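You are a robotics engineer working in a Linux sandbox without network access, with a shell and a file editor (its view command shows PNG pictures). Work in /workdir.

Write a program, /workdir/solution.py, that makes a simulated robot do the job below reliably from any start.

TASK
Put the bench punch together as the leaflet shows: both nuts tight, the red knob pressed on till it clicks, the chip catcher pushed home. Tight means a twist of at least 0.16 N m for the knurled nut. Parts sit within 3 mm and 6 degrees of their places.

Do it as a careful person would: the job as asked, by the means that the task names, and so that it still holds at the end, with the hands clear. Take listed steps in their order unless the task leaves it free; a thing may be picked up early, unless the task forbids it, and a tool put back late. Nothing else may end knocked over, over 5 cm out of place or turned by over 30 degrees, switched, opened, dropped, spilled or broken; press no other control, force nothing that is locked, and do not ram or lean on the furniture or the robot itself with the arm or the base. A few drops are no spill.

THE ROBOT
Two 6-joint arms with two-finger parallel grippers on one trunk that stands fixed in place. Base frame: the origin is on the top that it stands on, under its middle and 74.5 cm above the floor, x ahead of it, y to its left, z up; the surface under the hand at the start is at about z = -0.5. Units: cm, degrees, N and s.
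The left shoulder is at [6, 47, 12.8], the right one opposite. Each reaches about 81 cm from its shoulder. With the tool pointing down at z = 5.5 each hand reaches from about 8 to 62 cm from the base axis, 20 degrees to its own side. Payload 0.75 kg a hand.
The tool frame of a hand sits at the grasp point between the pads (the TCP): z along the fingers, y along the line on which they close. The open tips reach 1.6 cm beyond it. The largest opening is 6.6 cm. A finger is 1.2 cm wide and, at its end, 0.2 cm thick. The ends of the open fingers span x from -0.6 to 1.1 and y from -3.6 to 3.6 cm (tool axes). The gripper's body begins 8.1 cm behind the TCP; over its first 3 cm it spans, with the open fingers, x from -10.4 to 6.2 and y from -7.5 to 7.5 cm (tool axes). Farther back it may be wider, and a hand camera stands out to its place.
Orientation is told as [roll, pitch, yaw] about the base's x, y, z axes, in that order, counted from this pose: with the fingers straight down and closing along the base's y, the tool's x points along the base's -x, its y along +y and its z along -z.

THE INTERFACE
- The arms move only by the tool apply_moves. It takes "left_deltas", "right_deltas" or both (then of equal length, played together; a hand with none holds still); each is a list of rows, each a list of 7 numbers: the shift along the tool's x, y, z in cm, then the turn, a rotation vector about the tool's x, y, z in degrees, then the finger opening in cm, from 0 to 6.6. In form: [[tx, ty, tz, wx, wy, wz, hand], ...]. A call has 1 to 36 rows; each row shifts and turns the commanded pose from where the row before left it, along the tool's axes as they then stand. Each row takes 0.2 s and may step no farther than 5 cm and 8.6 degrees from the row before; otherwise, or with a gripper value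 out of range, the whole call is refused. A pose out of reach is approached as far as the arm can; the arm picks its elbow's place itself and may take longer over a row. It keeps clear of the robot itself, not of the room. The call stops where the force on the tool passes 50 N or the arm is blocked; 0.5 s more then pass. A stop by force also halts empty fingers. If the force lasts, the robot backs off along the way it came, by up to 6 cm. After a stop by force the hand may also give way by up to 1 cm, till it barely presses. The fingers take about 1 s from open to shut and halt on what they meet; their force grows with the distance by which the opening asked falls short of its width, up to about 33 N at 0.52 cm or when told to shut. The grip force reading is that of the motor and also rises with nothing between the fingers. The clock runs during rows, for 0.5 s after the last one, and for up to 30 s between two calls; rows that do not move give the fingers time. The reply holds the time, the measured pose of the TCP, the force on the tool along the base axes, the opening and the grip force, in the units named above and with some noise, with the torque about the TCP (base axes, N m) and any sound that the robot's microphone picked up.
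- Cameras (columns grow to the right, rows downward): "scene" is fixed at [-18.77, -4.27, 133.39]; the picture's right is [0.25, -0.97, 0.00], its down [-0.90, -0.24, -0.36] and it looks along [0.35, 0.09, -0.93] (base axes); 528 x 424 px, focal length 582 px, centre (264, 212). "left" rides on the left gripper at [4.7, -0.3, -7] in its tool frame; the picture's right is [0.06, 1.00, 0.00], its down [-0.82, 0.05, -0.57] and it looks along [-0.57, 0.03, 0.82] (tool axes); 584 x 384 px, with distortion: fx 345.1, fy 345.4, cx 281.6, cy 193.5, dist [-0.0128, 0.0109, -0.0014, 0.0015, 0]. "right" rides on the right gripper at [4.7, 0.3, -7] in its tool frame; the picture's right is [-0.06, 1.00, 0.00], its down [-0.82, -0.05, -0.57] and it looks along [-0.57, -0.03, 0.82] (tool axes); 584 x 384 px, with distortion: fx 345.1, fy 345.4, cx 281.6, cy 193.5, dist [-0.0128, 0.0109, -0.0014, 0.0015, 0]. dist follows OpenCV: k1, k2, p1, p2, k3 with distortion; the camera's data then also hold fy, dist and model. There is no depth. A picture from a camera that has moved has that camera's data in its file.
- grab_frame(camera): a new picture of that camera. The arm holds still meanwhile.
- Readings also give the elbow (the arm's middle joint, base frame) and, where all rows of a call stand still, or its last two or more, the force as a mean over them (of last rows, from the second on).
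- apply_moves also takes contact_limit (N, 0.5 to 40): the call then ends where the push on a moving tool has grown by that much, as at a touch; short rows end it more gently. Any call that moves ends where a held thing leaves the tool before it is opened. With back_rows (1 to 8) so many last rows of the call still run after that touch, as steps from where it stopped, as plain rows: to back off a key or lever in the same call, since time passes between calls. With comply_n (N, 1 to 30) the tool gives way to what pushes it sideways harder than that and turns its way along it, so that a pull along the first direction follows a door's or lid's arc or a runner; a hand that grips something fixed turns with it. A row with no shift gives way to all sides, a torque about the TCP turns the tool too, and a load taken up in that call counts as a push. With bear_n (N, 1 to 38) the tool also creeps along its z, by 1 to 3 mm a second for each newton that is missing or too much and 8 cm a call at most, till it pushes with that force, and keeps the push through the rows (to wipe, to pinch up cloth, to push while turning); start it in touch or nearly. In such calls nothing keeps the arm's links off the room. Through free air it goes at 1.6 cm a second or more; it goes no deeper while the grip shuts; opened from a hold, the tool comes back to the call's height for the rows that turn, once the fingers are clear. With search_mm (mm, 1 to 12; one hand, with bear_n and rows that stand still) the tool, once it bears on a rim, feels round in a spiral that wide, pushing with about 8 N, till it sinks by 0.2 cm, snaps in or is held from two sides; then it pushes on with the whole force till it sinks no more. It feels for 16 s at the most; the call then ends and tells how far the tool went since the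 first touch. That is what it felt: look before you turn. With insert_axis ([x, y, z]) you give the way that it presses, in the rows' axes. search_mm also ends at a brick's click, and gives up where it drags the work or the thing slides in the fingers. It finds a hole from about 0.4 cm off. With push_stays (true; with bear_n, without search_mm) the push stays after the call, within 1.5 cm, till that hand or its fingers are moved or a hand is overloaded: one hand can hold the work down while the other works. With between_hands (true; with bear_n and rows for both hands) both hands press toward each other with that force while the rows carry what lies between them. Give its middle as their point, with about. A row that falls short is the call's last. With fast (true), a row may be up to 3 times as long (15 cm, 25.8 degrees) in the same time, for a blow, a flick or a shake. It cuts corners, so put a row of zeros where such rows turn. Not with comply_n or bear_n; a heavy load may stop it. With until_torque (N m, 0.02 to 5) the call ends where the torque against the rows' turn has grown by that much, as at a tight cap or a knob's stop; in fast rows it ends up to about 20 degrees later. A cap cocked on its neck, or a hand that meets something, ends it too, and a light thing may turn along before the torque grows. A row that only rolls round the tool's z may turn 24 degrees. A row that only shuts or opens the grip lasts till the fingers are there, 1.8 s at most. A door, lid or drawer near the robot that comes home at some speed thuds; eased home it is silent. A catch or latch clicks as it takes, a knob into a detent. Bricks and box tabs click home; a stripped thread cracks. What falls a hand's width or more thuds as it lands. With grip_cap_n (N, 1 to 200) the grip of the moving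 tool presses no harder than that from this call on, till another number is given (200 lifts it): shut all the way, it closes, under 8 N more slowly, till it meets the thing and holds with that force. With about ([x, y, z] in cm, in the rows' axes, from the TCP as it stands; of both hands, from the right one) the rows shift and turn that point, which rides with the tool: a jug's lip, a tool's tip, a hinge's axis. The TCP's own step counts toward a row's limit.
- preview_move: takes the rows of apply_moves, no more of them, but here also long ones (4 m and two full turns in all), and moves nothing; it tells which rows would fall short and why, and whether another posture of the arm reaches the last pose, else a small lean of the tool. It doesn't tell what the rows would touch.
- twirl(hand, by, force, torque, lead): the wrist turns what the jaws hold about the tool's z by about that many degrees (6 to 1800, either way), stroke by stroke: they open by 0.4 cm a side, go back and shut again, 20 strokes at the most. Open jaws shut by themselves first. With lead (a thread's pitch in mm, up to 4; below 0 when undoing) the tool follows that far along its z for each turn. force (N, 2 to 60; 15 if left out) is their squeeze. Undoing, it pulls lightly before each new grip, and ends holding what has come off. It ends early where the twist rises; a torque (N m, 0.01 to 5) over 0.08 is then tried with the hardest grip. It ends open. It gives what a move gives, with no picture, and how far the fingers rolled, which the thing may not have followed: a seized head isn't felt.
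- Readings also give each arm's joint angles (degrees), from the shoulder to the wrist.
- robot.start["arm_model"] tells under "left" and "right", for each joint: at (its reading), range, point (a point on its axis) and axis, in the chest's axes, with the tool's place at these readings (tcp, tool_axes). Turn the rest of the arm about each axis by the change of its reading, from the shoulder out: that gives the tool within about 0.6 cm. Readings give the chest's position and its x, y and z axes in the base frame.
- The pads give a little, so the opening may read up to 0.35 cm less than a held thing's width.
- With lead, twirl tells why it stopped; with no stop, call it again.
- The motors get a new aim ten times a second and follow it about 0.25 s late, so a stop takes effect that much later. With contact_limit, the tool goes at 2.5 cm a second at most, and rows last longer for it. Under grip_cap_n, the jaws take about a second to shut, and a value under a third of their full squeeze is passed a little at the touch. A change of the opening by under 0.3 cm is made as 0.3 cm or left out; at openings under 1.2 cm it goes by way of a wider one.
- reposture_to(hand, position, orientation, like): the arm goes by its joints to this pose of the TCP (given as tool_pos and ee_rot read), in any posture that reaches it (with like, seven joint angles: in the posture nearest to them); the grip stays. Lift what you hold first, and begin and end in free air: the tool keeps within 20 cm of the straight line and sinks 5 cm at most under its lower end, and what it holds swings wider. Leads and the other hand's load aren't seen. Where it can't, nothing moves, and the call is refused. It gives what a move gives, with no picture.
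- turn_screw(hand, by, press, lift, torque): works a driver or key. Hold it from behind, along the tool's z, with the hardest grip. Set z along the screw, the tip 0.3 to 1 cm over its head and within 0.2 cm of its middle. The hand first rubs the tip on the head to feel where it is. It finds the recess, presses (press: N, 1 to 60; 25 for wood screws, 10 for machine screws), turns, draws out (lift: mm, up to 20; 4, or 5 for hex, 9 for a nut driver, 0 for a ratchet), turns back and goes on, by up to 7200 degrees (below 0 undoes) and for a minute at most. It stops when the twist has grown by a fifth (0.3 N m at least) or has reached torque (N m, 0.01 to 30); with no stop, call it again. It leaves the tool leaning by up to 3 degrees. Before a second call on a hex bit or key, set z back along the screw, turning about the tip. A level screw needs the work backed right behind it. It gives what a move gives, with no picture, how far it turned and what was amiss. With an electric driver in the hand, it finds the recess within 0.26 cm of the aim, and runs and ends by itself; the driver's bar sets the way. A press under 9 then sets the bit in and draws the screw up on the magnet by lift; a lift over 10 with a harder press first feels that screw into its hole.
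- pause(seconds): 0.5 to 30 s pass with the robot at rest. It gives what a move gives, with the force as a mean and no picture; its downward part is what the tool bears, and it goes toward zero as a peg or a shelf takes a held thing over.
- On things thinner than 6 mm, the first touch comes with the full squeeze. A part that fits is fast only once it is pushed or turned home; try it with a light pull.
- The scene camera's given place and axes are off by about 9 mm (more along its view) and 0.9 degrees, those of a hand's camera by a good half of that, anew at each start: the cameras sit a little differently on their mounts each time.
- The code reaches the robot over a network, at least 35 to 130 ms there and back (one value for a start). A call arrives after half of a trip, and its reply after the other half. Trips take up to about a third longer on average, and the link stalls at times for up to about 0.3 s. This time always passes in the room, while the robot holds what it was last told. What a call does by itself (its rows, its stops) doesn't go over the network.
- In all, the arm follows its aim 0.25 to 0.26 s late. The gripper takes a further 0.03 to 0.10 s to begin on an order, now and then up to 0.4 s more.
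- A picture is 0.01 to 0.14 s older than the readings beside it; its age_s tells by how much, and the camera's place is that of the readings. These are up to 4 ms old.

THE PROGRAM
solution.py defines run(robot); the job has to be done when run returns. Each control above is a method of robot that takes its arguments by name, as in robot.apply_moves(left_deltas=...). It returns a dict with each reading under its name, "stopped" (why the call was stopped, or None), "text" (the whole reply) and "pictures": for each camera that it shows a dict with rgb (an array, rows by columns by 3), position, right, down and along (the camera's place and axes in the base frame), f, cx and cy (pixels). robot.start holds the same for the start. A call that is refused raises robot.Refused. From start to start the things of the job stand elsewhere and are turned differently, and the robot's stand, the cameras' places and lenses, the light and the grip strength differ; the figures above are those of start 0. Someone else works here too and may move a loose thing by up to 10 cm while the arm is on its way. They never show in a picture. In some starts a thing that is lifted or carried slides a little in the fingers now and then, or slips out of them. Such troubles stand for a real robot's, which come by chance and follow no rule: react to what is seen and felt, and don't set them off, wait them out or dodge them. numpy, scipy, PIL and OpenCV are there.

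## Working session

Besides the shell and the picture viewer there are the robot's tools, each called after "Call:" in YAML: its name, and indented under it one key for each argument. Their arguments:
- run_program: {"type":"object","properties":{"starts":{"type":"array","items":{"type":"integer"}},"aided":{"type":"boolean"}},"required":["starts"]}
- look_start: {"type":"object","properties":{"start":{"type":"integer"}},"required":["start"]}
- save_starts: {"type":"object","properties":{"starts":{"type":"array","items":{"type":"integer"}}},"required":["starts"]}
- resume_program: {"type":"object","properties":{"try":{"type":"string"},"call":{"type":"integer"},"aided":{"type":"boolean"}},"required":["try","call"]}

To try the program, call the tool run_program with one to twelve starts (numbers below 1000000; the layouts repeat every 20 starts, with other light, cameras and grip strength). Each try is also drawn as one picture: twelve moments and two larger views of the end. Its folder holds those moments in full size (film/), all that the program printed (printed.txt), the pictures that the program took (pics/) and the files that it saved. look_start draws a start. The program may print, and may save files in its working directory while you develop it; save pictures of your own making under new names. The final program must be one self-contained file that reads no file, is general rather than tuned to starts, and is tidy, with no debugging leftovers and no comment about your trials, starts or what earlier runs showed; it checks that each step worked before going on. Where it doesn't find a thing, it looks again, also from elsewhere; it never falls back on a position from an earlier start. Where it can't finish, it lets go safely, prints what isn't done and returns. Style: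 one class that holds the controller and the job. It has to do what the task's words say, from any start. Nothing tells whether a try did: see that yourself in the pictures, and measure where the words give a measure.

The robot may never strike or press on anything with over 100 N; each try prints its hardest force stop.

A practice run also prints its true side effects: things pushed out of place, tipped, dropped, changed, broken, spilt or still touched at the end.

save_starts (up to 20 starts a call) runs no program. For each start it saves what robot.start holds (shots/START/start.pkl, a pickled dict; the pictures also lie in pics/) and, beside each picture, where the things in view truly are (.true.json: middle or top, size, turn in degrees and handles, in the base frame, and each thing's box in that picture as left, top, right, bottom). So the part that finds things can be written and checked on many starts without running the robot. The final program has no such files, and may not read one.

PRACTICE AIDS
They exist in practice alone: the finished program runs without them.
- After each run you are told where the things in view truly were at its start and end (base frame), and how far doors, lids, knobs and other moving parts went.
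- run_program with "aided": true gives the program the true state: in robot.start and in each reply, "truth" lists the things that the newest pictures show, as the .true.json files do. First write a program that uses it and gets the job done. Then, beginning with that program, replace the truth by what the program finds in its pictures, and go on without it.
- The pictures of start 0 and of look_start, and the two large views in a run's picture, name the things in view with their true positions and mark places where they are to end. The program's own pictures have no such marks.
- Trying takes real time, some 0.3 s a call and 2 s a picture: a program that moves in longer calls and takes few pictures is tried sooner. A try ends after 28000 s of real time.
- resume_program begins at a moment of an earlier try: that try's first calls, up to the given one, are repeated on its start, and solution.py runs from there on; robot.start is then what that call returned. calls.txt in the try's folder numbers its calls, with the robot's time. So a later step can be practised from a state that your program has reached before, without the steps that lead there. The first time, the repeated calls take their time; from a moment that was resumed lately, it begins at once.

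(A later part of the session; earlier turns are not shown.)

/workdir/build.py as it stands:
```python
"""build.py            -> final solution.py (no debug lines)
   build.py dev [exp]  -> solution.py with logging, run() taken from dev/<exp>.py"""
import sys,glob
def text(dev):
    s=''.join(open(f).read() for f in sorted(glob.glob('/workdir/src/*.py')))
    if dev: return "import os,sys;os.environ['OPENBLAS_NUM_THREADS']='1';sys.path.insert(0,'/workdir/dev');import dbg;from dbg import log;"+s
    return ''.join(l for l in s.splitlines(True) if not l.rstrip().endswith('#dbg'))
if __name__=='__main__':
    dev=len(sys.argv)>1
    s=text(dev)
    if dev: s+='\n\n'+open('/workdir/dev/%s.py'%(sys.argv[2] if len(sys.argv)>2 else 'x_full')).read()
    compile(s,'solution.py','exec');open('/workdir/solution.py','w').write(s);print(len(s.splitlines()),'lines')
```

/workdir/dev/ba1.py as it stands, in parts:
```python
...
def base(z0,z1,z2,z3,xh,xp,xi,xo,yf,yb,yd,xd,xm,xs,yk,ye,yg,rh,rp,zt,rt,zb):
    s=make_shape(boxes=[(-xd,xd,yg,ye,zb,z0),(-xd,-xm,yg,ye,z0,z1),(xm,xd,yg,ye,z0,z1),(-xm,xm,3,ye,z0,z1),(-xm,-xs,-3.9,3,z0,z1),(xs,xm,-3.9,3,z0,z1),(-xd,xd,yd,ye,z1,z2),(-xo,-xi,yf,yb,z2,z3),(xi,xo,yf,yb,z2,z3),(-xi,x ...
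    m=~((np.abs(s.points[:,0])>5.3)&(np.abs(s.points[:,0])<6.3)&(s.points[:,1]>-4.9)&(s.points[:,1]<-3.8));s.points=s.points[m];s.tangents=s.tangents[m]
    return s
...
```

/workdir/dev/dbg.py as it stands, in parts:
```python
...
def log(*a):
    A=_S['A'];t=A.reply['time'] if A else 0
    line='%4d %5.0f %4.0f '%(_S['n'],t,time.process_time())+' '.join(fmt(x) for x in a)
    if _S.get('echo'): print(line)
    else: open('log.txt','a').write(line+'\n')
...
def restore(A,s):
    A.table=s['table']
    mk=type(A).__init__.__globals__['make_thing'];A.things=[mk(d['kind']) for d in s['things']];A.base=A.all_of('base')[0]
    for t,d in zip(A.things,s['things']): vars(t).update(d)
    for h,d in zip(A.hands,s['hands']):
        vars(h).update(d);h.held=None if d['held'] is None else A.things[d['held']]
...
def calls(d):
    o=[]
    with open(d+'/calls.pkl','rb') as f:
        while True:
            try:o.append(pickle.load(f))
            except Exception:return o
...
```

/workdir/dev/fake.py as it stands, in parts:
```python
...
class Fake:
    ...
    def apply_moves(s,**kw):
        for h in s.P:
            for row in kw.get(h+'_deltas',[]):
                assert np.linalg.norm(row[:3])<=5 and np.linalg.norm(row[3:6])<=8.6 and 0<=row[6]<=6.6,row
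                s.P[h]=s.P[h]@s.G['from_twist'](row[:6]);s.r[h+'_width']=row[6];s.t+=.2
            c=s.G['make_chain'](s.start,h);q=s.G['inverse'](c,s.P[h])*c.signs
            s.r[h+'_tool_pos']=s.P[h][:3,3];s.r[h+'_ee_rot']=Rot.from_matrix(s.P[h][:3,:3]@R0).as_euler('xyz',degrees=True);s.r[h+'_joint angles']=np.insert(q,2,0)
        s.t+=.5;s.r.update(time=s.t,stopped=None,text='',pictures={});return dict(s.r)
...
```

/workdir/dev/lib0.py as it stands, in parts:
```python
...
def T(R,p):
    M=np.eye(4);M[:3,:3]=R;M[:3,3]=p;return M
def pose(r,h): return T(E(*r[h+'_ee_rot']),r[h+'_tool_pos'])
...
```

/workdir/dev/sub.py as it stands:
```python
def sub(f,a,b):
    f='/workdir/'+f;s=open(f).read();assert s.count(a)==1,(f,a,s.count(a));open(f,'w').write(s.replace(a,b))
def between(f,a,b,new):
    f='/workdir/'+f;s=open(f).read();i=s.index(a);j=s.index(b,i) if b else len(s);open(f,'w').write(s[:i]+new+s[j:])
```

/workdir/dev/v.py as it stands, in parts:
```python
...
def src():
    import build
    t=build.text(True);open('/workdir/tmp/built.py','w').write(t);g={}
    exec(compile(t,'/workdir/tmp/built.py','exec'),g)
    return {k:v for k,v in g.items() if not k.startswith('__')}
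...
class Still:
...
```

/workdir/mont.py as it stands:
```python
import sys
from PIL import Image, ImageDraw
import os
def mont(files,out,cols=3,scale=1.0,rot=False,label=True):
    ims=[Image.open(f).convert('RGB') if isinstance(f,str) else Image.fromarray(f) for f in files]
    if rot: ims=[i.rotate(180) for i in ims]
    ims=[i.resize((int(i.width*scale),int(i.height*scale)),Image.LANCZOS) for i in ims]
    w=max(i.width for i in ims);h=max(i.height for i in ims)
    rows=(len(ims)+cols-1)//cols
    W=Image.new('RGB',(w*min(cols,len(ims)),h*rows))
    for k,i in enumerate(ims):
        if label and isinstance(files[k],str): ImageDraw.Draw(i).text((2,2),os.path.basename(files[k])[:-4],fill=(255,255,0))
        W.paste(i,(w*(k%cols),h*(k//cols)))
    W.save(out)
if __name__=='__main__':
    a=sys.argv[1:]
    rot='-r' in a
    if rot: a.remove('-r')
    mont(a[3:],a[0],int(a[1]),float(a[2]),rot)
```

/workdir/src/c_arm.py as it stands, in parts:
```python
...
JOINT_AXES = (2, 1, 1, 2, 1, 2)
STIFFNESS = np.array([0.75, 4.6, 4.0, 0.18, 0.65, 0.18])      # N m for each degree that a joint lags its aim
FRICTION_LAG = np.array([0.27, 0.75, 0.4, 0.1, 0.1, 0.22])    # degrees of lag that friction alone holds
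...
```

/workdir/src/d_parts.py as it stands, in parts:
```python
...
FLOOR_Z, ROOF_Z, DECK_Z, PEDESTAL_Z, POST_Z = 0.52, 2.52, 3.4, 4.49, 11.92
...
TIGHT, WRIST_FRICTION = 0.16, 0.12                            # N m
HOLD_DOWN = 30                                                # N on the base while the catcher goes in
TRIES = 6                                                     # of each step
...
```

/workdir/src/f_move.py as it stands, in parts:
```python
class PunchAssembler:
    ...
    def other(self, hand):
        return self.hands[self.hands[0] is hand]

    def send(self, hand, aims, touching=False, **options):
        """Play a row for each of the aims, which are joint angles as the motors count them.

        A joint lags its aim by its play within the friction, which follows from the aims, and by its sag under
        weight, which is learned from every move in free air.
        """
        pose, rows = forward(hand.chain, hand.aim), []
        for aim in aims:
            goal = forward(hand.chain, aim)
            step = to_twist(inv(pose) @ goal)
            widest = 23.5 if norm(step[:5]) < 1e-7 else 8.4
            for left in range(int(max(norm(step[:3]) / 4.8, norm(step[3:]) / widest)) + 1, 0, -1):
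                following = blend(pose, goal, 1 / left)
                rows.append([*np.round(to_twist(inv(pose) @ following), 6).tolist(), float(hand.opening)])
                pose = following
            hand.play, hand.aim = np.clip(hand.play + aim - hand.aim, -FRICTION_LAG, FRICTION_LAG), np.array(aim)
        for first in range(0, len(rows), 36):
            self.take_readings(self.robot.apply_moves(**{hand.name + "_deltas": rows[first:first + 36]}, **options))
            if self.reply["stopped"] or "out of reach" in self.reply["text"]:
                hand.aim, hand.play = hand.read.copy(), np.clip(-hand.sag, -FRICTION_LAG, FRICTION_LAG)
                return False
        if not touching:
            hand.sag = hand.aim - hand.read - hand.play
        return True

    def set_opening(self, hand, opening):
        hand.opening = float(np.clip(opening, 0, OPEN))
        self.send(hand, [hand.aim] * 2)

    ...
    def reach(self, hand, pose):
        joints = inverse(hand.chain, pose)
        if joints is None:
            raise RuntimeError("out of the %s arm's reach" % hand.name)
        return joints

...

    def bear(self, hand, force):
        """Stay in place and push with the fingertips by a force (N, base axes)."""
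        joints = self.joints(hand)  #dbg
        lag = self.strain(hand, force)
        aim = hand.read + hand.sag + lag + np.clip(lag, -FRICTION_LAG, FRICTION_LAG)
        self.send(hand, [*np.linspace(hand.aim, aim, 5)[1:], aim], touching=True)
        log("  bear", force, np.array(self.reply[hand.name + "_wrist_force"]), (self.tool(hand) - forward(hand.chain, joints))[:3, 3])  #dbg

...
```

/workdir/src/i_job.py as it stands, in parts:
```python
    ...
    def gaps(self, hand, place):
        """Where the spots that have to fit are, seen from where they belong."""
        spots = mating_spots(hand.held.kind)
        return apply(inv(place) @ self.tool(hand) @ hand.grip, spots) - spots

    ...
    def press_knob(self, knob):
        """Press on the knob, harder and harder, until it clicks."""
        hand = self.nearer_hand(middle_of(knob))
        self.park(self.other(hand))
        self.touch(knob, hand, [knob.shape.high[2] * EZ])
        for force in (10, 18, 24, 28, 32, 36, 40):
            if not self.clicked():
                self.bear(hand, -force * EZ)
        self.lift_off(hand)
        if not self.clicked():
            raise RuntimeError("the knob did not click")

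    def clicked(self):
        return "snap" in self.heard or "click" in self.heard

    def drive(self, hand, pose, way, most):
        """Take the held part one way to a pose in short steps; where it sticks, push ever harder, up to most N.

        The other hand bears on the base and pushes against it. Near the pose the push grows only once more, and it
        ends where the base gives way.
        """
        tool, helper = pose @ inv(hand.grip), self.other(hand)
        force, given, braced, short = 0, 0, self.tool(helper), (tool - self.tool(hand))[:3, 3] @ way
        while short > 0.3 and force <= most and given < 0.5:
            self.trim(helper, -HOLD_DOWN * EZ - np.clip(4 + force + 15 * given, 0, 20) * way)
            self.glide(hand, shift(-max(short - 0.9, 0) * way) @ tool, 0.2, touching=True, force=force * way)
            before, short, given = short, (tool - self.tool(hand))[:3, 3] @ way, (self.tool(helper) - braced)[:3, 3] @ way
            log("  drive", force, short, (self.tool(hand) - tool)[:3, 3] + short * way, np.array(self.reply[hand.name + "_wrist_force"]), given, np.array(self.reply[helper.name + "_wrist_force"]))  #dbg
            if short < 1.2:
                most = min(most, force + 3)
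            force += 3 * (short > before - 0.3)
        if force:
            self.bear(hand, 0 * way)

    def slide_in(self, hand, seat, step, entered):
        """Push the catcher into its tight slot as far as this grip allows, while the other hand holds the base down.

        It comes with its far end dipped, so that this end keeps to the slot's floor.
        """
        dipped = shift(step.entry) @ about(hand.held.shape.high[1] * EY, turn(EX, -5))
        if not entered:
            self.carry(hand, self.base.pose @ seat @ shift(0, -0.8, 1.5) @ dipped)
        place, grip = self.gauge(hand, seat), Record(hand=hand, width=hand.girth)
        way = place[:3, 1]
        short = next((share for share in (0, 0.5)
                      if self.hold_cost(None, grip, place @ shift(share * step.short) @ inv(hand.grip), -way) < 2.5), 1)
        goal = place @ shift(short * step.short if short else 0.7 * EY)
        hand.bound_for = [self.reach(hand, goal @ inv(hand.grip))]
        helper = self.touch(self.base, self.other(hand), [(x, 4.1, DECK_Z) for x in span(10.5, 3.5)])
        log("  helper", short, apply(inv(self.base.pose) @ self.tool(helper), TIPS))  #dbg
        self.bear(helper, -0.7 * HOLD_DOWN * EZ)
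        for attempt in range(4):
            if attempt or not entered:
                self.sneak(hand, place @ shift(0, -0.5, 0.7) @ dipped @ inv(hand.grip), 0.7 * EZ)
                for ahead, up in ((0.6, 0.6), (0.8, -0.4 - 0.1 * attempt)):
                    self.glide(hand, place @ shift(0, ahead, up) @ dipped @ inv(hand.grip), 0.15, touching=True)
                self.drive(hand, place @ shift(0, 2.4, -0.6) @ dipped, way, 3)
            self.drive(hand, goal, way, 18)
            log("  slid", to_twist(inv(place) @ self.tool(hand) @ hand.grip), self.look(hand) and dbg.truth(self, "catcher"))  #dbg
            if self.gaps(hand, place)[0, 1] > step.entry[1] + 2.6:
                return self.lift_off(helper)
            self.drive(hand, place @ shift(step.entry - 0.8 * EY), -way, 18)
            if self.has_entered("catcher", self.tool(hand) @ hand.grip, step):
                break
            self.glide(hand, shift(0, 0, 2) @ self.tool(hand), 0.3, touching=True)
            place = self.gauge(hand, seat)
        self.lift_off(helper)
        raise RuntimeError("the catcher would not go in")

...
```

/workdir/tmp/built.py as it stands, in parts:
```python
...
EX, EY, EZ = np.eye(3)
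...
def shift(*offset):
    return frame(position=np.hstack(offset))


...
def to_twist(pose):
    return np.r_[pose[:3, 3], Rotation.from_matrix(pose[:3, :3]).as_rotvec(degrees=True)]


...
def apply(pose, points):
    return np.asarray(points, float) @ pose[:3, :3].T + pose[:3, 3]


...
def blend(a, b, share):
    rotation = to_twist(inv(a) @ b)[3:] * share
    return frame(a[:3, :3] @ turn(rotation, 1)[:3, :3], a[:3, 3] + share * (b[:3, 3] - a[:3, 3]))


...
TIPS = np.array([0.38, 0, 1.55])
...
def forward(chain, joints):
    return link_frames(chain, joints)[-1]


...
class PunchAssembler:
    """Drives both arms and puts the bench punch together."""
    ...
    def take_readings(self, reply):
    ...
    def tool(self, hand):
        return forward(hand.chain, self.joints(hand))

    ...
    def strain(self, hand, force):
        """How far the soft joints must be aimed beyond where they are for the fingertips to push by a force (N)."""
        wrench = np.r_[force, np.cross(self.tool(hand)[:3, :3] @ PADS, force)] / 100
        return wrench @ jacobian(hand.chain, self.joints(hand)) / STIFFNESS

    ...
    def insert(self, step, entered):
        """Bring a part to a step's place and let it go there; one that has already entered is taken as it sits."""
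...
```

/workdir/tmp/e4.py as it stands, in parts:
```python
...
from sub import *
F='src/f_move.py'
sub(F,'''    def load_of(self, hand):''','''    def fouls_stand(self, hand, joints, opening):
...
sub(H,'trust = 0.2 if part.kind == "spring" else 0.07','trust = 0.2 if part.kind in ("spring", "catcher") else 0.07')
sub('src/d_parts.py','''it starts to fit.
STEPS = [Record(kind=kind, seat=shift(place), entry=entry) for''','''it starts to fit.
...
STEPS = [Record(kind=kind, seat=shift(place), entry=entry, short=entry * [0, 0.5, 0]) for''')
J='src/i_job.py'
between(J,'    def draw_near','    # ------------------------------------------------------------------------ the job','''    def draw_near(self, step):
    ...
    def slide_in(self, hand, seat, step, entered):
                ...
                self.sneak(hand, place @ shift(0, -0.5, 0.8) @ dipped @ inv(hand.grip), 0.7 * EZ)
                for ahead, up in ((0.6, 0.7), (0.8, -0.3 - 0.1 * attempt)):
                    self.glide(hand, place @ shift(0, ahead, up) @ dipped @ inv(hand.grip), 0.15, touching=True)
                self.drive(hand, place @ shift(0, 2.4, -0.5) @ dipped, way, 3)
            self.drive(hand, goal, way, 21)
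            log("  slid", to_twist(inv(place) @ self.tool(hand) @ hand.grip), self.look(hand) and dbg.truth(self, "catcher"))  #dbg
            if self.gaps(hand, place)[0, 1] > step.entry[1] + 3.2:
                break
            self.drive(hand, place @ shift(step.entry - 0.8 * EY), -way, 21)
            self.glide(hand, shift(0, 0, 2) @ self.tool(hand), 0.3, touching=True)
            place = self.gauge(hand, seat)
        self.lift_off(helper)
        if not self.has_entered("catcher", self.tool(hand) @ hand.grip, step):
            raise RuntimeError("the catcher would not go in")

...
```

```bash
cd /workdir && python3 - <<'E'
import sys;sys.path.insert(0,'dev')
from sub import *
sub('src/c_arm.py','[0.75, 4.6, 4.0, 0.18, 0.65, 0.18])      #','[1.25, 4.2, 4.0, 0.9, 1.5, 0.35])        #')
E
cd dev && cat > t_push.py <<'E'
from v import *
import dbg,glob
G=src();globals().update(G)
for d in sorted(sum((glob.glob('/workdir/runs/'+g) for g in sys.argv[1:]),[])):
    C=dbg.calls(d);A=PunchAssembler(Still(C[0]['reply']));out=[];last=None
    for c in C[1:]:
        if c['name']!='apply_moves' or not c['state']: continue
        if c['reply']['stopped']: out.append('STOP');break
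        dbg.restore(A,pickle.loads(c['state']));h=A.hands['right_deltas' in c['kw']]
        if not h.held or h.held.kind!='catcher': continue
        A.take_readings(c['reply']);p=(inv(A.base.pose)@A.tool(h)@h.grip)[:3,3]
        if abs(p[0])>1 or p[1]<-9 or p[2]>1.5: continue
        way=A.base.pose[:3,1];lag=h.aim-h.read-h.sag;lag=lag-np.clip(lag,-FRICTION_LAG,FRICTION_LAG)
        M=np.array([A.strain(h,e) for e in np.eye(3)]).T[:5];F=np.linalg.lstsq(M,lag[:5],rcond=None)[0]
        out.append('%.1f:%.0f/%.0f'%(p[1],F@way,-np.dot(c['reply'][h.name+'_wrist_force'],way)));last=A.strain(h,way)[0]
    print(d[-11:],'waist deg/N %.2f'%(last or 0),' '.join(out[:22]))
E
python3 t_push.py '02[678]*'
```

```text
/026_start0 waist deg/N -0.22 -8.7:2/2 -7.9:2/7 -7.2:1/10 -6.6:4/4 -6.5:6/11 -6.1:10/13 -5.8:9/15 -5.2:11/18 -4.7:12/18 -4.4:13/21 -4.3:13/21 STOP
026_start13 waist deg/N 0.32 -8.7:-0/-6 -8.0:-0/8 -7.6:3/11 -7.5:3/0 -6.3:3/-4 -6.3:0/4 -5.9:3/-5 -5.4:4/12 -5.1:4/13 -4.8:6/11 -3.6:6/8 -2.3:5/12 -1.8:7/15 -1.7:10/13 -1.3:14/10 -1.1:14/20 STOP
026_start27 waist deg/N -0.17 -8.5:2/1 -7.5:1/7 -7.4:3/12 -6.8:5/9 -6.8:-0/-3 -6.4:3/-4 -5.7:7/12 -5.1:6/13 -4.5:5/15 -3.9:5/14 -3.2:6/14 -2.5:5/13 -2.1:8/18 -2.0:11/23 -1.8:18/25 -1.2:18/28 -0.7:16/28 STOP
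026_start29 waist deg/N -0.22 -8.6:0/3 -7.8:2/10 -7.8:6/15 -7.6:11/18 -7.5:0/-0 -7.5:6/-2 -7.3:12/12 -6.6:13/21 -6.2:14/22 -5.8:14/26 -5.4:14/24 -4.8:14/24 -4.4:14/23 -3.6:13/18 -2.9:14/22 -2.1:13/23 -2.1:17/32 -1.7:23/34 -1.4:21/34 -1.1:20/34 -0.7:25/39 -0.5:24/38
/027_start0 waist deg/N 0.00 STOP
027_start13 waist deg/N 0.33 -8.5:0/9 -7.9:1/10 -7.7:3/12 -6.2:4/5 -6.1:-0/3 -5.7:2/-2 -5.3:3/11 -4.8:3/12 -4.4:4/9 -3.9:3/12 -3.5:3/7 -3.0:4/11 -2.6:4/8 -2.4:5/9 -2.1:9/11 -2.1:1/5 -2.2:2/11 -1.8:8/8 -1.8:0/3
027_start19 waist deg/N -0.34 -8.5:0/1 -7.7:0/3 -7.6:3/6 -7.1:9/12 -7.1:1/2 -7.0:3/1 -6.5:10/12 -6.5:11/14 -5.5:15/16 -5.5:0/-1
/027_start2 waist deg/N 0.39 -8.9:0/1 -8.8:0/2 -8.3:1/2 -7.8:1/2 -7.4:1/1 -7.4:1/3 -7.2:7/9 -7.2:0/-1 -7.1:1/1 -7.1:9/11 -6.4:14/16 -5.8:14/17 -4.9:14/14 -4.4:14/16 -3.6:14/16 -2.8:14/16 -2.1:14/17 -1.5:14/16 -1.5:0/-1
027_start23 waist deg/N 0.13 -8.3:1/6 -7.5:4/12 -7.2:6/13 -7.2:1/2 -6.8:8/1 -6.4:13/18 -6.0:13/18 -5.5:13/15 -5.1:13/18 -4.6:12/19 -4.1:13/17 -3.6:13/19 -3.7:0/-2 -3.9:4/16 -3.8:10/16
027_start27 waist deg/N -0.16 -8.5:1/2 -7.6:1/7 -7.4:3/11 -6.9:6/13 -6.9:0/0 -6.5:5/-4 -5.8:8/11 -5.0:5/12 -4.1:5/13 -3.2:6/14 -2.4:6/12 -2.0:8/14 -2.1:10/15 -2.0:16/22 -2.0:0/-2
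027_start29 waist deg/N -0.22 -8.5:1/4 -7.8:1/9 -7.8:4/14 -7.5:10/15 -7.5:10/13 -7.5:0/-1 -7.3:6/-1 -7.2:12/6 -6.7:15/15 -5.9:12/20 -5.3:12/20 -4.6:13/21 -4.0:13/21 -3.2:13/21 -2.4:13/20 -2.2:16/28 -2.2:23/29 -2.2:0/-2
027_start31 waist deg/N -0.15 -8.7:9/7 -7.6:2/6 -7.4:5/16 -7.3:12/21 -7.3:-0/-2 -7.1:13/5 -7.0:22/27 -6.9:26/30 -6.9:0/-4 -7.6:2/-6 -8.5:3/-7 -8.8:-1/-9 -8.4:1/2 -7.2:0/7 -6.5:7/4 -6.1:9/13 -5.7:8/12 -5.3:8/15 -5.1:9/18 -4.1:7/13 -3.3:7/17 -3.0:13/24
/028_start0 waist deg/N -0.17 -8.5:1/1 -7.7:3/8 -7.6:6/16 -7.4:13/19 -7.4:-1/-3 -7.3:9/1 -7.1:14/16 -6.6:15/19 -6.4:14/23 -5.6:17/20 -4.5:12/20 -3.6:15/21 -2.7:14/21 -2.2:18/30 -2.2:21/33 -1.5:22/28 -1.5:0/-2
028_start13 waist deg/N 0.33 -8.9:-1/3 -8.2:-1/0 -7.8:0/9 -7.7:1/6 -6.6:4/9 -6.4:-1/-2 -6.2:4/-5 -4.7:4/4 -3.3:3/13 -2.5:5/15 -2.5:9/20 -1.9:13/18 -1.7:11/18 -1.7:0/-2
028_start19 waist deg/N -0.38 -8.9:1/2 -8.5:2/2 -8.0:1/3 -8.1:2/3 -8.0:9/12 -8.0:0/-1 -8.4:2/3 -8.1:8/10 -7.7:15/15 STOP
/028_start2 waist deg/N 0.39 -8.7:0/-0 -8.2:1/4 STOP
028_start23 waist deg/N 0.06 -8.2:2/1 -7.8:5/16 -7.2:2/12 -6.9:11/3 -6.0:6/13 -5.6:10/19 -4.6:3/10 -4.0:8/19 -2.9:1/7 -3.0:12/15 -2.0:4/7 -2.3:12/15 -1.8:8/15 -1.8:-9/-19
028_start29 waist deg/N -0.28 -8.5:1/5 -7.7:2/9 -7.7:4/11 -7.5:10/18 -7.5:0/1 -7.4:6/0 -7.2:12/9 -6.4:13/20 -5.5:11/17 -4.7:12/18 -3.8:12/19 -2.9:11/18 -2.1:11/19 -2.0:15/25 -2.0:22/29 -2.0:-0/-4
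```

```bash
cd /workdir
cat > tmp/e.py <<'E'
import sys;sys.path.insert(0,'dev')
from sub import *
between('src/f_move.py','    def send(self','    def set_opening','''    def rows_through(self, hand, aims):
        """Rows that lead through the aims, which are joint angles as the motors count them."""
        pose, rows = forward(hand.chain, hand.aim), []
        for aim in aims:
            goal = forward(hand.chain, aim)
            step = to_twist(inv(pose) @ goal)
            widest = 23.5 if norm(step[:5]) < 1e-7 else 8.4
            for left in range(int(max(norm(step[:3]) / 4.8, norm(step[3:]) / widest)) + 1, 0, -1):
                following = blend(pose, goal, 1 / left)
                rows.append([*np.round(to_twist(inv(pose) @ following), 6).tolist(), float(hand.opening)])
                pose = following
            hand.play, hand.aim = np.clip(hand.play + aim - hand.aim, -FRICTION_LAG, FRICTION_LAG), np.array(aim)
        return rows

    def send(self, hand, aims, touching=False, brace=None, **options):
        """Take an arm through its aims, and the other one meanwhile to the aim brace; False if they were stopped.

        A joint lags its aim by its play within the friction, which follows from the aims, and by its sag under
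        weight, which is learned from every move in free air. A stop takes the strain off both arms.
        """
        rows, partner = self.rows_through(hand, aims), self.other(hand)
        moves = {hand.name + "_deltas": rows}
        if brace is not None:
            moves[partner.name + "_deltas"] = self.rows_through(partner, [*np.linspace(partner.aim, brace, len(rows))[1:], brace])
        for first in range(0, len(rows), 36):
            batch = {name: deltas[first:first + 36] for name, deltas in moves.items()}
            self.take_readings(self.robot.apply_moves(**batch, **options))
            if self.reply["stopped"] or "out of reach" in self.reply["text"]:
                for arm in self.hands if self.reply["stopped"] else [hand]:
                    arm.aim, arm.play = arm.read.copy(), np.clip(-arm.sag, -FRICTION_LAG, FRICTION_LAG)
                return False
        if not touching:
            hand.sag = hand.aim - hand.read - hand.play
        return True

''')
between('src/f_move.py','    def bear(self',None,'''    def aim_beyond(self, hand, joints, force):
        """The aim at which the fingertips push by a force (N, base axes) once the joints are at the given angles."""
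        lag = joints - self.joints(hand) + self.strain(hand, force)
        return hand.read + hand.sag + lag + np.clip(lag, -FRICTION_LAG, FRICTION_LAG)

    def lean(self, hand, aim, **options):
        return self.send(hand, [*np.linspace(hand.aim, aim, 6)[1:], aim], touching=True, **options)

    def bear(self, hand, force):
        """Stay in place and push by a force; False if the fingertips found nothing firm."""
        before = self.tool(hand)
        self.lean(hand, self.aim_beyond(hand, self.joints(hand), force))
        log("  bear", force, np.array(self.reply[hand.name + "_wrist_force"]), (self.tool(hand) - before)[:3, 3])  #dbg
        return norm((self.tool(hand) - before)[:3, 3]) < 1
''')
between('src/i_job.py','    def drive(self','    def slide_in','''    def drive(self, hand, pose, way, most):
        """Take the held part one way to a pose in short steps; where it sticks, push ever harder, up to most N.

        The other hand bears on the base and pushes against it. Near the pose the push grows only once more, and it
        ends where the base gives way.
        """
        tool, helper = pose @ inv(hand.grip), self.other(hand)
        force, braced, short = 0, self.tool(helper), (tool - self.tool(hand))[:3, 3] @ way
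        while short > 0.3 and force <= most and norm(apply(self.tool(helper) - braced, TIPS)) < 1:
            joints = self.reach(hand, shift(-max(short - 0.9, 0) * way) @ tool)
            self.lean(hand, self.aim_beyond(hand, joints, force * way),
                      brace=self.aim_beyond(helper, self.joints(helper), -HOLD_DOWN * EZ - min(2 + force, 20) * way))
            before, short = short, (tool - self.tool(hand))[:3, 3] @ way
            log("  drive", force, short, (self.tool(hand) - tool)[:3, 3] + short * way, np.array(self.reply[hand.name + "_wrist_force"]), apply(self.tool(helper) - braced, TIPS) @ self.base.pose[:3, :3], np.array(self.reply[helper.name + "_wrist_force"]))  #dbg
            if short < 1.2:
                most = min(most, force + 3)
            force += 3 * (short > before - 0.3)
        if force:
            self.lean(hand, self.aim_beyond(hand, self.joints(hand), 0 * way),
                      brace=self.aim_beyond(helper, self.joints(helper), -0.7 * HOLD_DOWN * EZ))

''')
sub('src/i_job.py','(x, 4.1, DECK_Z)','(x, 3.85, DECK_Z)')
sub('src/i_job.py','''        self.bear(helper, -0.7 * HOLD_DOWN * EZ)
        for attempt in range(4):''','''        for attempt in range(4 if self.bear(helper, -0.5 * HOLD_DOWN * EZ) else 0):''')
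sub('src/i_job.py','self.drive(hand, goal, way, 18)','self.drive(hand, goal, way, 27)')
sub('src/i_job.py','-way, 18)','-way, 21)')
sub('src/i_job.py','''            if not self.clicked():
                self.bear(hand, -force * EZ)
''','''            if self.clicked() or not self.bear(hand, -force * EZ):
                break
''')
sub('src/d_parts.py','HOLD_DOWN = 30','HOLD_DOWN = 28')
E
python3 tmp/e.py && python3 build.py dev x_cat && cd dev && python3 t_help.py 0 2 3 9 13 19 2>&1 | tail -20
```

```text
1883 lines
0 [31.2, 5.2] 178.0 left lean 30 blind 3.0814879110195774e-31 short 0 [-0.00 27.57] 0.9s
2 [28.4, 2.4] -77.0 right lean 19 blind 0.6239408778710568 short 0 [-0.00 24.94] 1.3s
3 [30.8, -0.8] -15.0 right lean 30 blind 3.0814879110195774e-31 short 0 [0.00 24.94] 0.9s
9 [33.1, -1.0] -180.0 left lean 30 blind 3.0814879110195774e-31 short 0 [0.00 27.57] 0.8s
13 [27.7, -5.5] 92.0 right lean 9 blind 2.662637798502885 short 0 [7.00 27.57] 2.9s
19 [31.7, 3.6] 154.0 left lean 30 blind 3.0814879110195774e-31 short 0 [0.00 24.05] 1.0s
```

Call:
run_program:
  starts: [0,2,19,23]
  aided: true

```text
start 0: the program ran to its end; ended at 298 s after 138 calls; force stops 0; side effects: none; picture: runs/029_start0/film.png
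truly, at the start (base frame, cm): bench punch base middle [31.2, 5.2, 5.4], turned 178.0 degrees; chip catcher middle [26.9, 46.1, 1.2], turned -37.0 degrees; guide block middle [45.5, 35.6, 2.2], turned -88.0 degrees; press bar middle [37.9, 35.2, 2.3], turned -88.0 degrees; die bush middle [22.0, -19.5, 1.1], turned -13.0 degrees; punch spring middle [41.4, -25.4, 1.5], turned -176.0 degrees; cutter pin middle [24.7, -24.1, 2.6], turned -132.0 degrees; die bush middle [35.0, -19.0, 1.2], turned 79.0 degrees; punch spring middle [43.8, -9.1, 0.7], turned 133.0 degrees; cutter pin middle [40.6, -20.7, 2.6], turned 80.0 degrees; knurled nut middle [22.7, -9.1, 0.2], turned -113.0 degrees; knurled nut middle [32.1, -11.3, 0.6], turned 56.0 degrees; palm knob middle [26.6, 29.7, 1.6], turned 29.0 degrees; punch parts board middle [35.2, -20.6, 1.3], turned -92.0 degrees; punch bar board middle [35.7, 35.1, 0.4], turned -88.0 degrees; punch leaflet middle [62.3, 17.1, 12.7], turned -92.0 degrees
truly, at the end (base frame, cm): bench punch base middle [30.7, 6.3, 5.4], turned -175.0 degrees; chip catcher middle [30.4, 8.5, 1.1], turned -175.0 degrees; guide block middle [45.5, 35.6, 2.2], turned -88.0 degrees; press bar middle [37.9, 35.2, 2.3], turned -88.0 degrees; die bush middle [22.0, -19.5, 1.1], turned -13.0 degrees; punch spring middle [41.4, -25.4, 1.5], turned -176.0 degrees; cutter pin middle [24.7, -24.1, 2.6], turned -132.0 degrees; die bush middle [35.0, -19.0, 1.2], turned 79.0 degrees; punch spring middle [43.8, -9.1, 0.7], turned 133.0 degrees; cutter pin middle [40.6, -20.7, 2.6], turned 80.0 degrees; knurled nut middle [22.7, -9.1, 0.2], turned -113.0 degrees; knurled nut middle [32.1, -11.3, 0.6], turned 56.0 degrees; palm knob middle [26.6, 29.7,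 1.6], turned 29.0 degrees; punch bar board middle [35.7, 35.1, 0.4], turned -88.0 degrees; punch parts board middle [35.2, -20.6, 1.3], turned -92.0 degrees
The bench punch is together.

start 2: the program ran to its end; ended at 274 s after 123 calls; force stops 0; side effects: none; picture: runs/029_start2/film.png
truly, at the start (base frame, cm): bench punch base middle [28.4, 2.4, 5.8], turned -77.0 degrees; chip catcher middle [25.2, 33.8, 1.5], turned 97.0 degrees; guide block middle [43.2, 41.3, 2.3], turned -89.0 degrees; press bar middle [32.6, 34.7, 2.3], turned -83.0 degrees; die bush middle [41.1, -15.3, 1.5], turned 71.0 degrees; punch spring middle [21.2, -14.4, 1.8], turned -4.0 degrees; cutter pin middle [20.6, -17.6, 3.0], turned 96.0 degrees; die bush middle [36.7, -10.5, 0.7], turned 65.0 degrees; punch spring middle [24.5, -25.6, 1.8], turned -54.0 degrees; cutter pin middle [38.0, -22.8, 3.0], turned 158.0 degrees; knurled nut middle [26.9, -12.9, 1.1], turned 77.0 degrees; knurled nut middle [17.8, -28.9, 0.9], turned -32.0 degrees; palm knob middle [25.8, 24.4, 2.0], turned 176.0 degrees; punch bar board middle [34.1, 31.5, 0.7], turned -83.0 degrees; punch parts board middle [32.5, -22.5, 1.6], turned -94.0 degrees; punch leaflet middle [60.3, 1.2, 13.1], turned -91.0 degrees
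truly, at the end (base frame, cm): bench punch base middle [28.4, 2.4, 5.8], turned -77.0 degrees; chip catcher middle [26.2, 1.9, 1.4], turned -77.0 degrees; guide block middle [43.2, 41.3, 2.3], turned -89.0 degrees; press bar middle [32.6, 34.7, 2.3], turned -83.0 degrees; die bush middle [41.1, -15.3, 1.5], turned 71.0 degrees; punch spring middle [21.2, -14.4, 1.8], turned -4.0 degrees; cutter pin middle [20.6, -17.6, 3.0], turned 96.0 degrees; die bush middle [36.7, -10.5, 0.7], turned 65.0 degrees; punch spring middle [24.5, -25.6, 1.8], turned -54.0 degrees; cutter pin middle [38.0, -22.8, 3.0], turned 158.0 degrees; knurled nut middle [26.9, -12.9, 1.1], turned 77.0 degrees; knurled nut middle [17.8, -28.9, 0.9], turned -32.0 degrees; palm knob middle [25.8, 24.4, 2.0], turned 176.0 degrees; punch bar board middle [34.1, 31.5, 0.7], turned -83.0 degrees; punch parts board middle [32.5, -22.5, 1.6], turned -94.0 degrees
The bench punch is together.

start 19: the program ran to its end; ended at 315 s after 143 calls; force stops 0; side effects: none; picture: runs/029_start19/film.png
truly, at the start (base frame, cm): bench punch base middle [31.7, 3.6, 5.3], turned 154.0 degrees; chip catcher middle [28.0, 41.5, 1.0], turned 113.0 degrees; guide block middle [47.9, 41.0, 1.8], turned 72.0 degrees; press bar middle [38.4, 33.5, 2.2], turned -95.0 degrees; die bush middle [27.3, -22.3, 1.0], turned 151.0 degrees; punch spring middle [32.1, -11.7, 1.3], turned -54.0 degrees; cutter pin middle [38.6, -27.1, 2.5], turned -104.0 degrees; die bush middle [32.3, -23.2, 1.0], turned 172.0 degrees; punch spring middle [42.0, -11.4, 1.3], turned -129.0 degrees; cutter pin middle [41.9, -17.7, 2.5], turned 92.0 degrees; knurled nut middle [23.3, -9.7, 0.8], turned 41.0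 degrees; knurled nut middle [19.8, -20.0, 0.8], turned -65.0 degrees; punch parts board middle [32.5, -18.5, 1.1], turned -96.0 degrees; punch bar board middle [36.2, 33.7, 0.2], turned -95.0 degrees; punch leaflet middle [60.6, 0.7, 12.6], turned -93.0 degrees
truly, at the end (base frame, cm): bench punch base middle [30.6, 2.0, 5.3], turned 142.0 degrees; chip catcher middle [32.0, 3.8, 1.0], turned 142.0 degrees; guide block middle [47.9, 41.0, 1.8], turned 72.0 degrees; press bar middle [38.4, 33.5, 2.2], turned -95.0 degrees; die bush middle [27.3, -22.3, 1.0], turned 151.0 degrees; punch spring middle [32.1, -11.7, 1.3], turned -54.0 degrees; cutter pin middle [38.6, -27.1, 2.5], turned -104.0 degrees; die bush middle [32.3, -23.2, 1.0], turned 172.0 degrees; punch spring middle [42.0, -11.4, 1.3], turned -129.0 degrees; cutter pin middle [41.9, -17.7, 2.5], turned 92.0 degrees; knurled nut middle [23.3, -9.7, 0.8], turned 41.0 degrees; knurled nut middle [19.8, -20.0, 0.8], turned -65.0 degrees; palm knob middle [25.3, 23.9, 1.5], turned 5.0 degrees; punch bar board middle [36.2, 33.7, 0.2], turned -95.0 degrees; punch parts board middle [32.5, -18.5, 1.1], turned -96.0 degrees
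The bench punch is together.

start 23: the program ran to its end; ended at 395 s after 190 calls; force stops 0; side effects: none; picture: runs/029_start23/film.png
truly, at the start (base frame, cm): bench punch base middle [30.8, -0.8, 5.1], turned -15.0 degrees; chip catcher middle [26.0, 31.4, 0.8], turned 39.0 degrees; guide block middle [48.6, 29.2, 0.7], turned -124.0 degrees; press bar middle [36.1, 24.5, 2.0], turned -92.0 degrees; die bush middle [24.0, -35.7, 0.8], turned 128.0 degrees; punch spring middle [37.5, -20.4, 1.1], turned -145.0 degrees; die bush middle [32.7, -23.1, 0.8], turned -25.0 degrees; punch spring middle [36.3, -29.0, 1.1], turned 148.0 degrees; cutter pin middle [23.5, -20.7, 2.3], turned 88.0 degrees; knurled nut middle [20.0, -26.2, 0.6], turned 142.0 degrees; knurled nut middle [18.0, -34.8, 0.3], turned 52.0 degrees; palm knob middle [22.6, 14.3, 1.3], turned -18.0 degrees; punch parts board middle [32.3, -28.4, 0.9], turned -91.0 degrees; punch bar board middle [33.9, 24.6, 0.0], turned -92.0 degrees; punch leaflet middle [57.9, -4.5, 12.4], turned -91.0 degrees
truly, at the end (base frame, cm): bench punch base middle [30.0, -1.5, 5.1], turned -17.0 degrees; chip catcher middle [29.3, -3.7, 0.7], turned -18.0 degrees; guide block middle [48.6, 29.2, 0.7], turned -124.0 degrees; press bar middle [36.1, 24.5, 2.0], turned -92.0 degrees; die bush middle [24.0, -35.7, 0.8], turned 128.0 degrees; punch spring middle [37.5, -20.4, 1.1], turned -145.0 degrees; cutter pin middle [41.4, -34.4, 2.3], turned 114.0 degrees; die bush middle [32.7, -23.1, 0.8], turned -25.0 degrees; punch spring middle [36.3, -29.0, 1.1], turned 148.0 degrees; cutter pin middle [23.5, -20.7, 2.3], turned 88.0 degrees; knurled nut middle [20.0, -26.2, 0.6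], turned 142.0 degrees; knurled nut middle [18.0, -34.8, 0.3], turned 52.0 degrees; palm knob middle [22.6, 14.3, 1.3], turned -18.0 degrees; punch parts board middle [32.3, -28.4, 0.9], turned -91.0 degrees; punch bar board middle [33.9, 24.6, 0.0], turned -92.0 degrees
The bench punch is together.
```

```bash
cd /workdir && for s in 19 2 0 23; do echo == $s; grep -E "drive|helper|slid|confirm|TROUBLE|stopped" runs/029_start$s/log.txt | head -32 | cut -c17-150; done
```

```text
== 19
  helper 0 [-0.01 3.57 3.87]
  drive 0 1.15 [0.17 -0.13 0.40] [-1.40 1.60 3.80] [-0.01 -0.01 0.00] [-1.90 -2.50 31.00]
  drive 0 0.56 [0.15 -0.11 0.40] [-1.60 3.40 1.30] [-0.02 -0.01 -0.00] [-1.80 -0.90 28.70]
  drive 0 0.56 [0.15 -0.11 0.39] [-3.40 6.90 2.20] [-0.02 -0.01 0.00] [-1.60 0.30 29.10]
  drive 3 0.56 [0.14 -0.11 0.38] [-0.20 8.70 3.00] [-0.02 -0.01 0.00] [-3.10 -2.30 28.20]
  drive 0 5.63 [0.07 -0.06 0.14] [-2.20 4.50 2.00] [-0.01 -0.01 0.00] [-2.70 0.30 29.00]
  drive 3 5.63 [0.07 -0.06 0.14] [2.20 6.00 1.10] [-0.00 -0.00 0.00] [-3.80 -2.00 29.80]
  drive 6 5.63 [0.07 -0.06 0.14] [4.80 8.70 0.90] [-0.00 -0.00 -0.01] [-7.70 -7.80 31.20]
  drive 9 5.64 [0.07 -0.05 0.14] [4.90 13.20 -0.40] [-0.00 -0.00 -0.01] [-8.80 -7.70 29.80]
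  drive 12 5.64 [0.07 -0.05 0.14] [7.20 15.30 -0.60] [-0.00 -0.00 -0.01] [-8.40 -8.90 28.20]
  drive 15 4.92 [0.08 -0.06 0.18] [3.10 19.20 -1.70] [-0.14 -0.03 0.01] [-9.30 -10.30 30.00]
  drive 15 4.45 [0.02 -0.02 0.18] [6.10 16.50 -1.10] [-0.12 -0.03 0.00] [-12.10 -12.90 30.00]
  drive 15 3.75 [0.08 -0.06 0.19] [3.40 20.50 -2.30] [-0.12 -0.03 0.00] [-10.70 -13.60 33.00]
  drive 15 3.17 [0.04 -0.03 0.20] [7.30 15.80 -2.20] [-0.13 -0.03 0.00] [-10.40 -13.90 31.70]
  drive 15 2.76 [0.04 -0.03 0.18] [5.00 19.10 -2.30] [-0.13 -0.03 0.00] [-10.80 -13.20 33.10]
  drive 15 2.20 [0.03 -0.03 0.16] [5.40 19.40 -0.90] [-0.13 -0.03 0.00] [-11.00 -13.60 31.80]
  drive 15 1.55 [0.07 -0.05 0.17] [7.40 17.00 -1.20] [-0.13 -0.03 0.00] [-11.00 -14.80 32.10]
  drive 15 1.01 [0.04 -0.03 0.16] [5.70 19.80 -1.60] [-0.13 -0.03 0.00] [-11.50 -13.80 30.60]
  drive 15 0.50 [0.06 -0.05 0.14] [3.50 21.00 -0.30] [-0.14 -0.03 0.00] [-10.70 -12.90 31.80]
  drive 15 0.49 [0.06 -0.05 0.14] [7.00 17.90 -1.70] [-0.14 -0.03 0.00] [-11.60 -13.60 32.50]
  drive 18 0.48 [0.06 -0.05 0.14] [9.30 21.40 -2.20] [-0.22 -0.04 0.01] [-14.70 -16.00 34.10]
  >> apply_moves stopped in row 1 (left hand): the arm was blocked; the commanded pose is now the measured one stops so far: 1 / stopp
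  slid [-0.12 0.24 0.14 -0.09 0.03 0.33] TRUE [-0.02 -2.28 1.70]t2 y142 base [-0.25 -0.04 0.10]
confirm catcher 0.64 34.36 0.26 [-0.08 -0.08 -0.24 -8.56 1.72 1.68] TRUE [-0.02 -2.28 1.70]t2 y142 base [-0.33 -0.05 0.10]
confirm catcher 0.57 36.21 0.13 [-0.07 -0.05 -0.12 -3.64 1.74 1.71] TRUE [-0.02 -2.28 1.70]t2 y142 base [-0.32 -0.05 0.10]
== 2
  helper 0 [7.00 3.83 3.70]
  drive 0 1.41 [0.04 -0.18 0.31] [-1.30 -5.50 2.00] [0.02 -0.00 -0.01] [-0.70 -3.10 29.30]
  drive 0 1.35 [0.03 -0.13 0.23] [-2.00 -2.50 1.80] [0.01 -0.01 -0.01] [-3.10 -4.50 29.60]
  drive 3 0.26 [0.00 -0.02 0.21] [-5.00 2.80 -1.80] [0.02 -0.01 -0.01] [3.00 -1.70 28.40]
  drive 0 5.47 [0.00 -0.02 0.07] [-3.00 1.80 1.00] [0.01 -0.00 -0.00] [-3.10 -4.10 26.30]
  drive 3 5.46 [0.00 -0.01 0.07] [-6.70 -2.20 0.40] [0.02 -0.00 -0.01] [2.70 0.30 28.60]
  drive 6 5.46 [0.00 -0.01 0.07] [-10.90 -5.00 -0.40] [0.02 -0.01 -0.01] [5.70 -0.10 29.00]
  drive 9 5.44 [0.00 -0.00 0.07] [-12.30 -4.10 -0.10] [0.02 -0.01 -0.01] [9.80 0.90 30.30]
  drive 12 5.27 [-0.01 0.05 -0.00] [-15.50 -0.30 -2.30] [0.02 -0.09 0.00] [9.10 -1.50 26.60]
  drive 15 4.26 [-0.01 0.04 0.02] [-14.00 -4.70 -3.80] [0.07 -0.17 -0.02] [10.20 -3.00 25.60]
  drive 15 3.19 [-0.00 0.00 0.02] [-14.60 -7.70 -3.20] [0.07 -0.17 -0.02] [17.10 3.80 27.80]
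  drive 15 2.15 [0.01 -0.03 -0.02] [-14.30 -12.60 -1.90] [0.07 -0.17 -0.02] [16.40 3.60 27.10]
  drive 15 1.11 [0.00 -0.02 -0.01] [-14.20 -11.70 -0.60] [0.07 -0.18 -0.02] [17.10 3.50 28.00]
  drive 15 0.35 [0.01 -0.02 -0.01] [-15.90 -9.10 -1.30] [0.07 -0.18 -0.02] [16.70 3.80 27.30]
  drive 15 0.35 [0.01 -0.02 -0.01] [-18.00 -5.80 -1.20] [0.07 -0.18 -0.02] [14.60 3.10 29.00]
  >> apply_moves stopped in row 6 (left hand): the arm was blocked; the commanded pose is now the measured one stops so far: 1 / stopp
  drive 18 0.36 [0.01 -0.04 -0.03] [1.10 -1.00 1.70] [0.01 -0.13 0.02] [5.00 7.60 2.80]
  slid [0.05 0.34 -0.03 -0.18 0.28 -0.23] TRUE [-0.03 -2.26 1.60]t1 y-77 base [0.05 -0.15 -0.05]
confirm catcher 0.68 30.67 0.15 [0.08 0.16 0.06 3.00 0.09 -0.56] TRUE [-0.03 -2.26 1.60]t1 y-77 base [-0.05 -0.21 -0.05]
== 0
  helper 0 [-0.05 3.64 3.75]
  drive 0 0.67 [0.05 0.00 0.19] [-6.10 9.50 8.20] [0.00 0.01 -0.01] [-0.40 -1.80 26.80]
  drive 0 0.62 [0.09 0.01 -0.03] [-6.90 14.10 7.00] [0.00 0.01 -0.01] [-1.00 -1.70 28.50]
  drive 3 0.60 [0.10 0.01 -0.04] [-6.80 16.10 4.80] [0.01 0.00 -0.02] [2.90 -3.30 32.30]
  drive 0 5.76 [0.12 0.01 -0.37] [2.20 1.80 1.10] [-0.01 0.00 -0.01] [-1.20 -3.30 26.40]
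  drive 3 5.74 [0.10 0.01 -0.37] [-2.90 12.30 0.20] [0.00 0.00 -0.01] [2.50 -3.50 29.50]
  drive 6 5.60 [0.10 0.01 -0.34] [-0.90 12.70 -2.20] [0.01 0.00 -0.01] [0.00 -10.10 30.00]
  drive 9 5.54 [0.03 0.00 -0.36] [-4.80 19.10 -2.10] [0.01 -0.00 -0.02] [1.90 -13.00 29.80]
  drive 12 5.31 [0.02 0.00 -0.32] [-4.50 20.00 -3.50] [0.02 -0.01 -0.02] [2.20 -17.00 28.90]
  drive 15 5.05 [0.02 0.00 -0.29] [-4.00 22.60 -4.30] [0.02 -0.01 -0.02] [1.00 -21.40 28.60]
  drive 18 4.47 [-0.06 -0.00 -0.05] [-3.50 21.50 -6.70] [0.02 -0.01 -0.03] [1.80 -20.90 31.40]
  drive 18 3.62 [-0.02 -0.00 -0.05] [-3.00 20.10 -3.00] [0.02 -0.01 -0.03] [1.30 -24.00 31.00]
  drive 18 2.73 [-0.03 -0.00 -0.08] [-3.50 21.00 -1.70] [0.02 -0.01 -0.03] [0.00 -24.50 31.30]
  drive 18 1.78 [-0.02 -0.00 -0.06] [-3.40 21.40 -1.60] [0.02 -0.01 -0.03] [1.40 -24.60 30.50]
  drive 18 0.76 [-0.01 -0.00 -0.04] [-3.60 20.70 -2.30] [0.03 -0.01 -0.03] [0.70 -22.80 30.50]
  drive 18 0.59 [-0.02 -0.00 -0.03] [-10.00 33.40 5.50] [0.03 -0.01 -0.04] [1.70 -23.30 31.20]
  drive 21 0.58 [-0.02 -0.00 -0.03] [-8.00 36.10 1.80] [0.03 -0.01 -0.04] [0.90 -23.10 31.90]
  slid [-0.03 0.13 -0.02 -0.10 -0.14 0.84] TRUE [0.12 -2.22 1.60]t1 y-175 base [-0.18 0.28 0.00]
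confirm catcher 0.70 41.50 0.17 [0.08 0.16 0.04 1.54 0.14 0.28] TRUE [0.12 -2.22 1.60]t1 y-175 base [-0.18 0.27 0.00]
== 23
  helper 0 [0.09 3.72 3.84]
  drive 0 2.31 [0.24 -0.08 -0.06] [-5.60 -17.30 10.40] [-0.00 0.03 -0.00] [1.20 2.10 30.80]
  drive 3 2.30 [0.24 -0.08 -0.10] [-8.30 -21.10 7.00] [0.01 0.03 -0.02] [3.70 4.20 31.90]
  drive 0 7.65 [0.23 -0.08 -0.61] [2.40 0.80 -4.90] [0.00 -0.01 -0.01] [3.10 1.90 32.40]
  drive 3 7.65 [0.23 -0.08 -0.60] [-5.40 -14.60 -3.60] [0.02 -0.02 -0.02] [3.20 5.20 32.20]
  drive 6 7.65 [0.24 -0.08 -0.59] [-2.50 -12.80 -1.80] [0.03 -0.03 -0.02] [3.20 7.50 31.30]
  drive 9 7.64 [0.23 -0.08 -0.58] [-2.30 -15.90 -1.00] [0.05 -0.03 -0.02] [6.50 9.40 31.80]
  drive 12 7.64 [0.23 -0.08 -0.57] [-5.60 -19.60 -3.00] [0.06 -0.03 -0.01] [6.10 14.40 32.60]
  drive 15 7.64 [0.23 -0.08 -0.57] [-4.20 -19.10 -2.10] [0.06 -0.04 -0.02] [8.60 15.30 34.20]
  drive 18 7.64 [0.24 -0.08 -0.57] [-7.50 -25.60 -2.90] [0.09 -0.06 -0.03] [8.40 21.10 35.90]
  drive 21 7.64 [0.24 -0.08 -0.57] [-7.90 -29.00 -3.90] [0.09 -0.06 -0.03] [9.40 19.30 32.40]
  drive 24 7.63 [0.23 -0.08 -0.54] [-8.00 -29.30 -3.70] [0.09 -0.06 -0.03] [8.80 18.90 30.80]
  drive 27 7.62 [0.22 -0.07 -0.53] [-9.10 -33.40 -1.40] [0.09 -0.06 -0.03] [8.10 20.00 31.80]
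  slid [0.27 -7.00 -0.66 -1.77 -0.31 0.28] TRUE [0.25 -9.52 1.00]t0 y-17 base [0.41 0.07 0.08]
  drive 0 0.13 [0.27 -0.09 0.16] [4.10 4.60 -4.20] [-0.02 -0.01 0.00] [-0.10 -5.70 28.20]
  drive 0 0.63 [0.11 -0.04 0.10] [-6.50 -15.30 7.40] [0.02 -0.01 -0.00] [3.90 -2.10 29.60]
  drive 0 0.36 [0.14 -0.05 -0.00] [-6.90 -16.50 7.70] [0.02 -0.01 -0.00] [3.10 -1.20 29.20]
  drive 3 0.32 [0.14 -0.05 0.01] [-6.50 -14.10 -0.70] [0.03 -0.01 -0.01] [3.50 2.90 31.50]
  drive 0 5.38 [0.05 -0.02 -0.26] [-0.50 -3.30 2.20] [-0.01 -0.01 -0.01] [4.00 -1.40 29.60]
  drive 3 5.35 [0.05 -0.02 -0.27] [-7.80 -17.50 3.40] [0.01 -0.01 -0.01] [3.20 2.80 30.60]
  drive 6 5.06 [0.02 -0.01 -0.31] [-8.50 -18.30 -0.30] [0.02 -0.02 -0.01] [3.10 7.20 29.70]
  drive 9 4.67 [-0.02 0.01 -0.26] [-7.50 -19.90 -2.10] [0.03 -0.02 -0.01] [5.70 7.50 30.30]
  drive 9 4.36 [0.00 -0.00 -0.25] [-9.50 -22.80 0.80] [0.03 -0.02 -0.01] [6.90 7.10 29.90]
  drive 9 4.04 [0.06 -0.02 -0.22] [-10.70 -26.10 3.70] [0.02 -0.03 -0.02] [8.10 6.00 30.70]
  drive 9 3.67 [0.08 -0.03 -0.20] [-10.70 -25.10 4.40] [0.02 -0.03 -0.02] [7.00 4.40 30.30]
  drive 9 3.25 [0.09 -0.03 -0.18] [-11.30 -24.80 5.30] [0.02 -0.03 -0.02] [8.20 6.10 31.60]
  drive 9 2.79 [0.08 -0.03 -0.10] [-11.10 -25.10 4.40] [0.02 -0.03 -0.02] [6.70 5.80 30.90]
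  drive 9 2.06 [0.06 -0.02 -0.09] [-9.50 -21.60 4.20] [0.02 -0.03 -0.02] [7.70 6.70 32.20]
  drive 9 1.36 [0.07 -0.02 -0.03] [-9.50 -23.70 6.50] [0.02 -0.03 -0.02] [7.70 6.80 31.90]
  drive 9 0.59 [0.04 -0.01 -0.04] [-10.80 -24.90 6.10] [0.02 -0.03 -0.02] [6.80 6.40 31.90]
  drive 9 0.53 [0.04 -0.01 -0.03] [-11.80 -26.90 5.80] [0.02 -0.03 -0.02] [6.50 6.40 32.40]
  drive 12 0.51 [0.05 -0.02 -0.02] [-9.00 -23.80 3.10] [0.04 -0.03 -0.02] [5.90 13.60 32.50]
```

```bash
cd /workdir && cat > tmp/e.py <<'E'
import sys;sys.path.insert(0,'dev')
from sub import *
sub('src/i_job.py','((0.6, 0.6), (0.8, -0.4 - 0.1 * attempt))','((0.9, 0.6), (1.1, 0.5), (1.2, -0.4 - 0.1 * attempt))')
sub('src/i_job.py','''            self.drive(hand, goal, way, 27)
''','''            if self.gaps(hand, place)[0, 1] > step.entry[1] + 0.8:
                self.drive(hand, goal, way, 27)
''')
E
python3 tmp/e.py && python3 build.py dev x_full
```

```text
1872 lines
```

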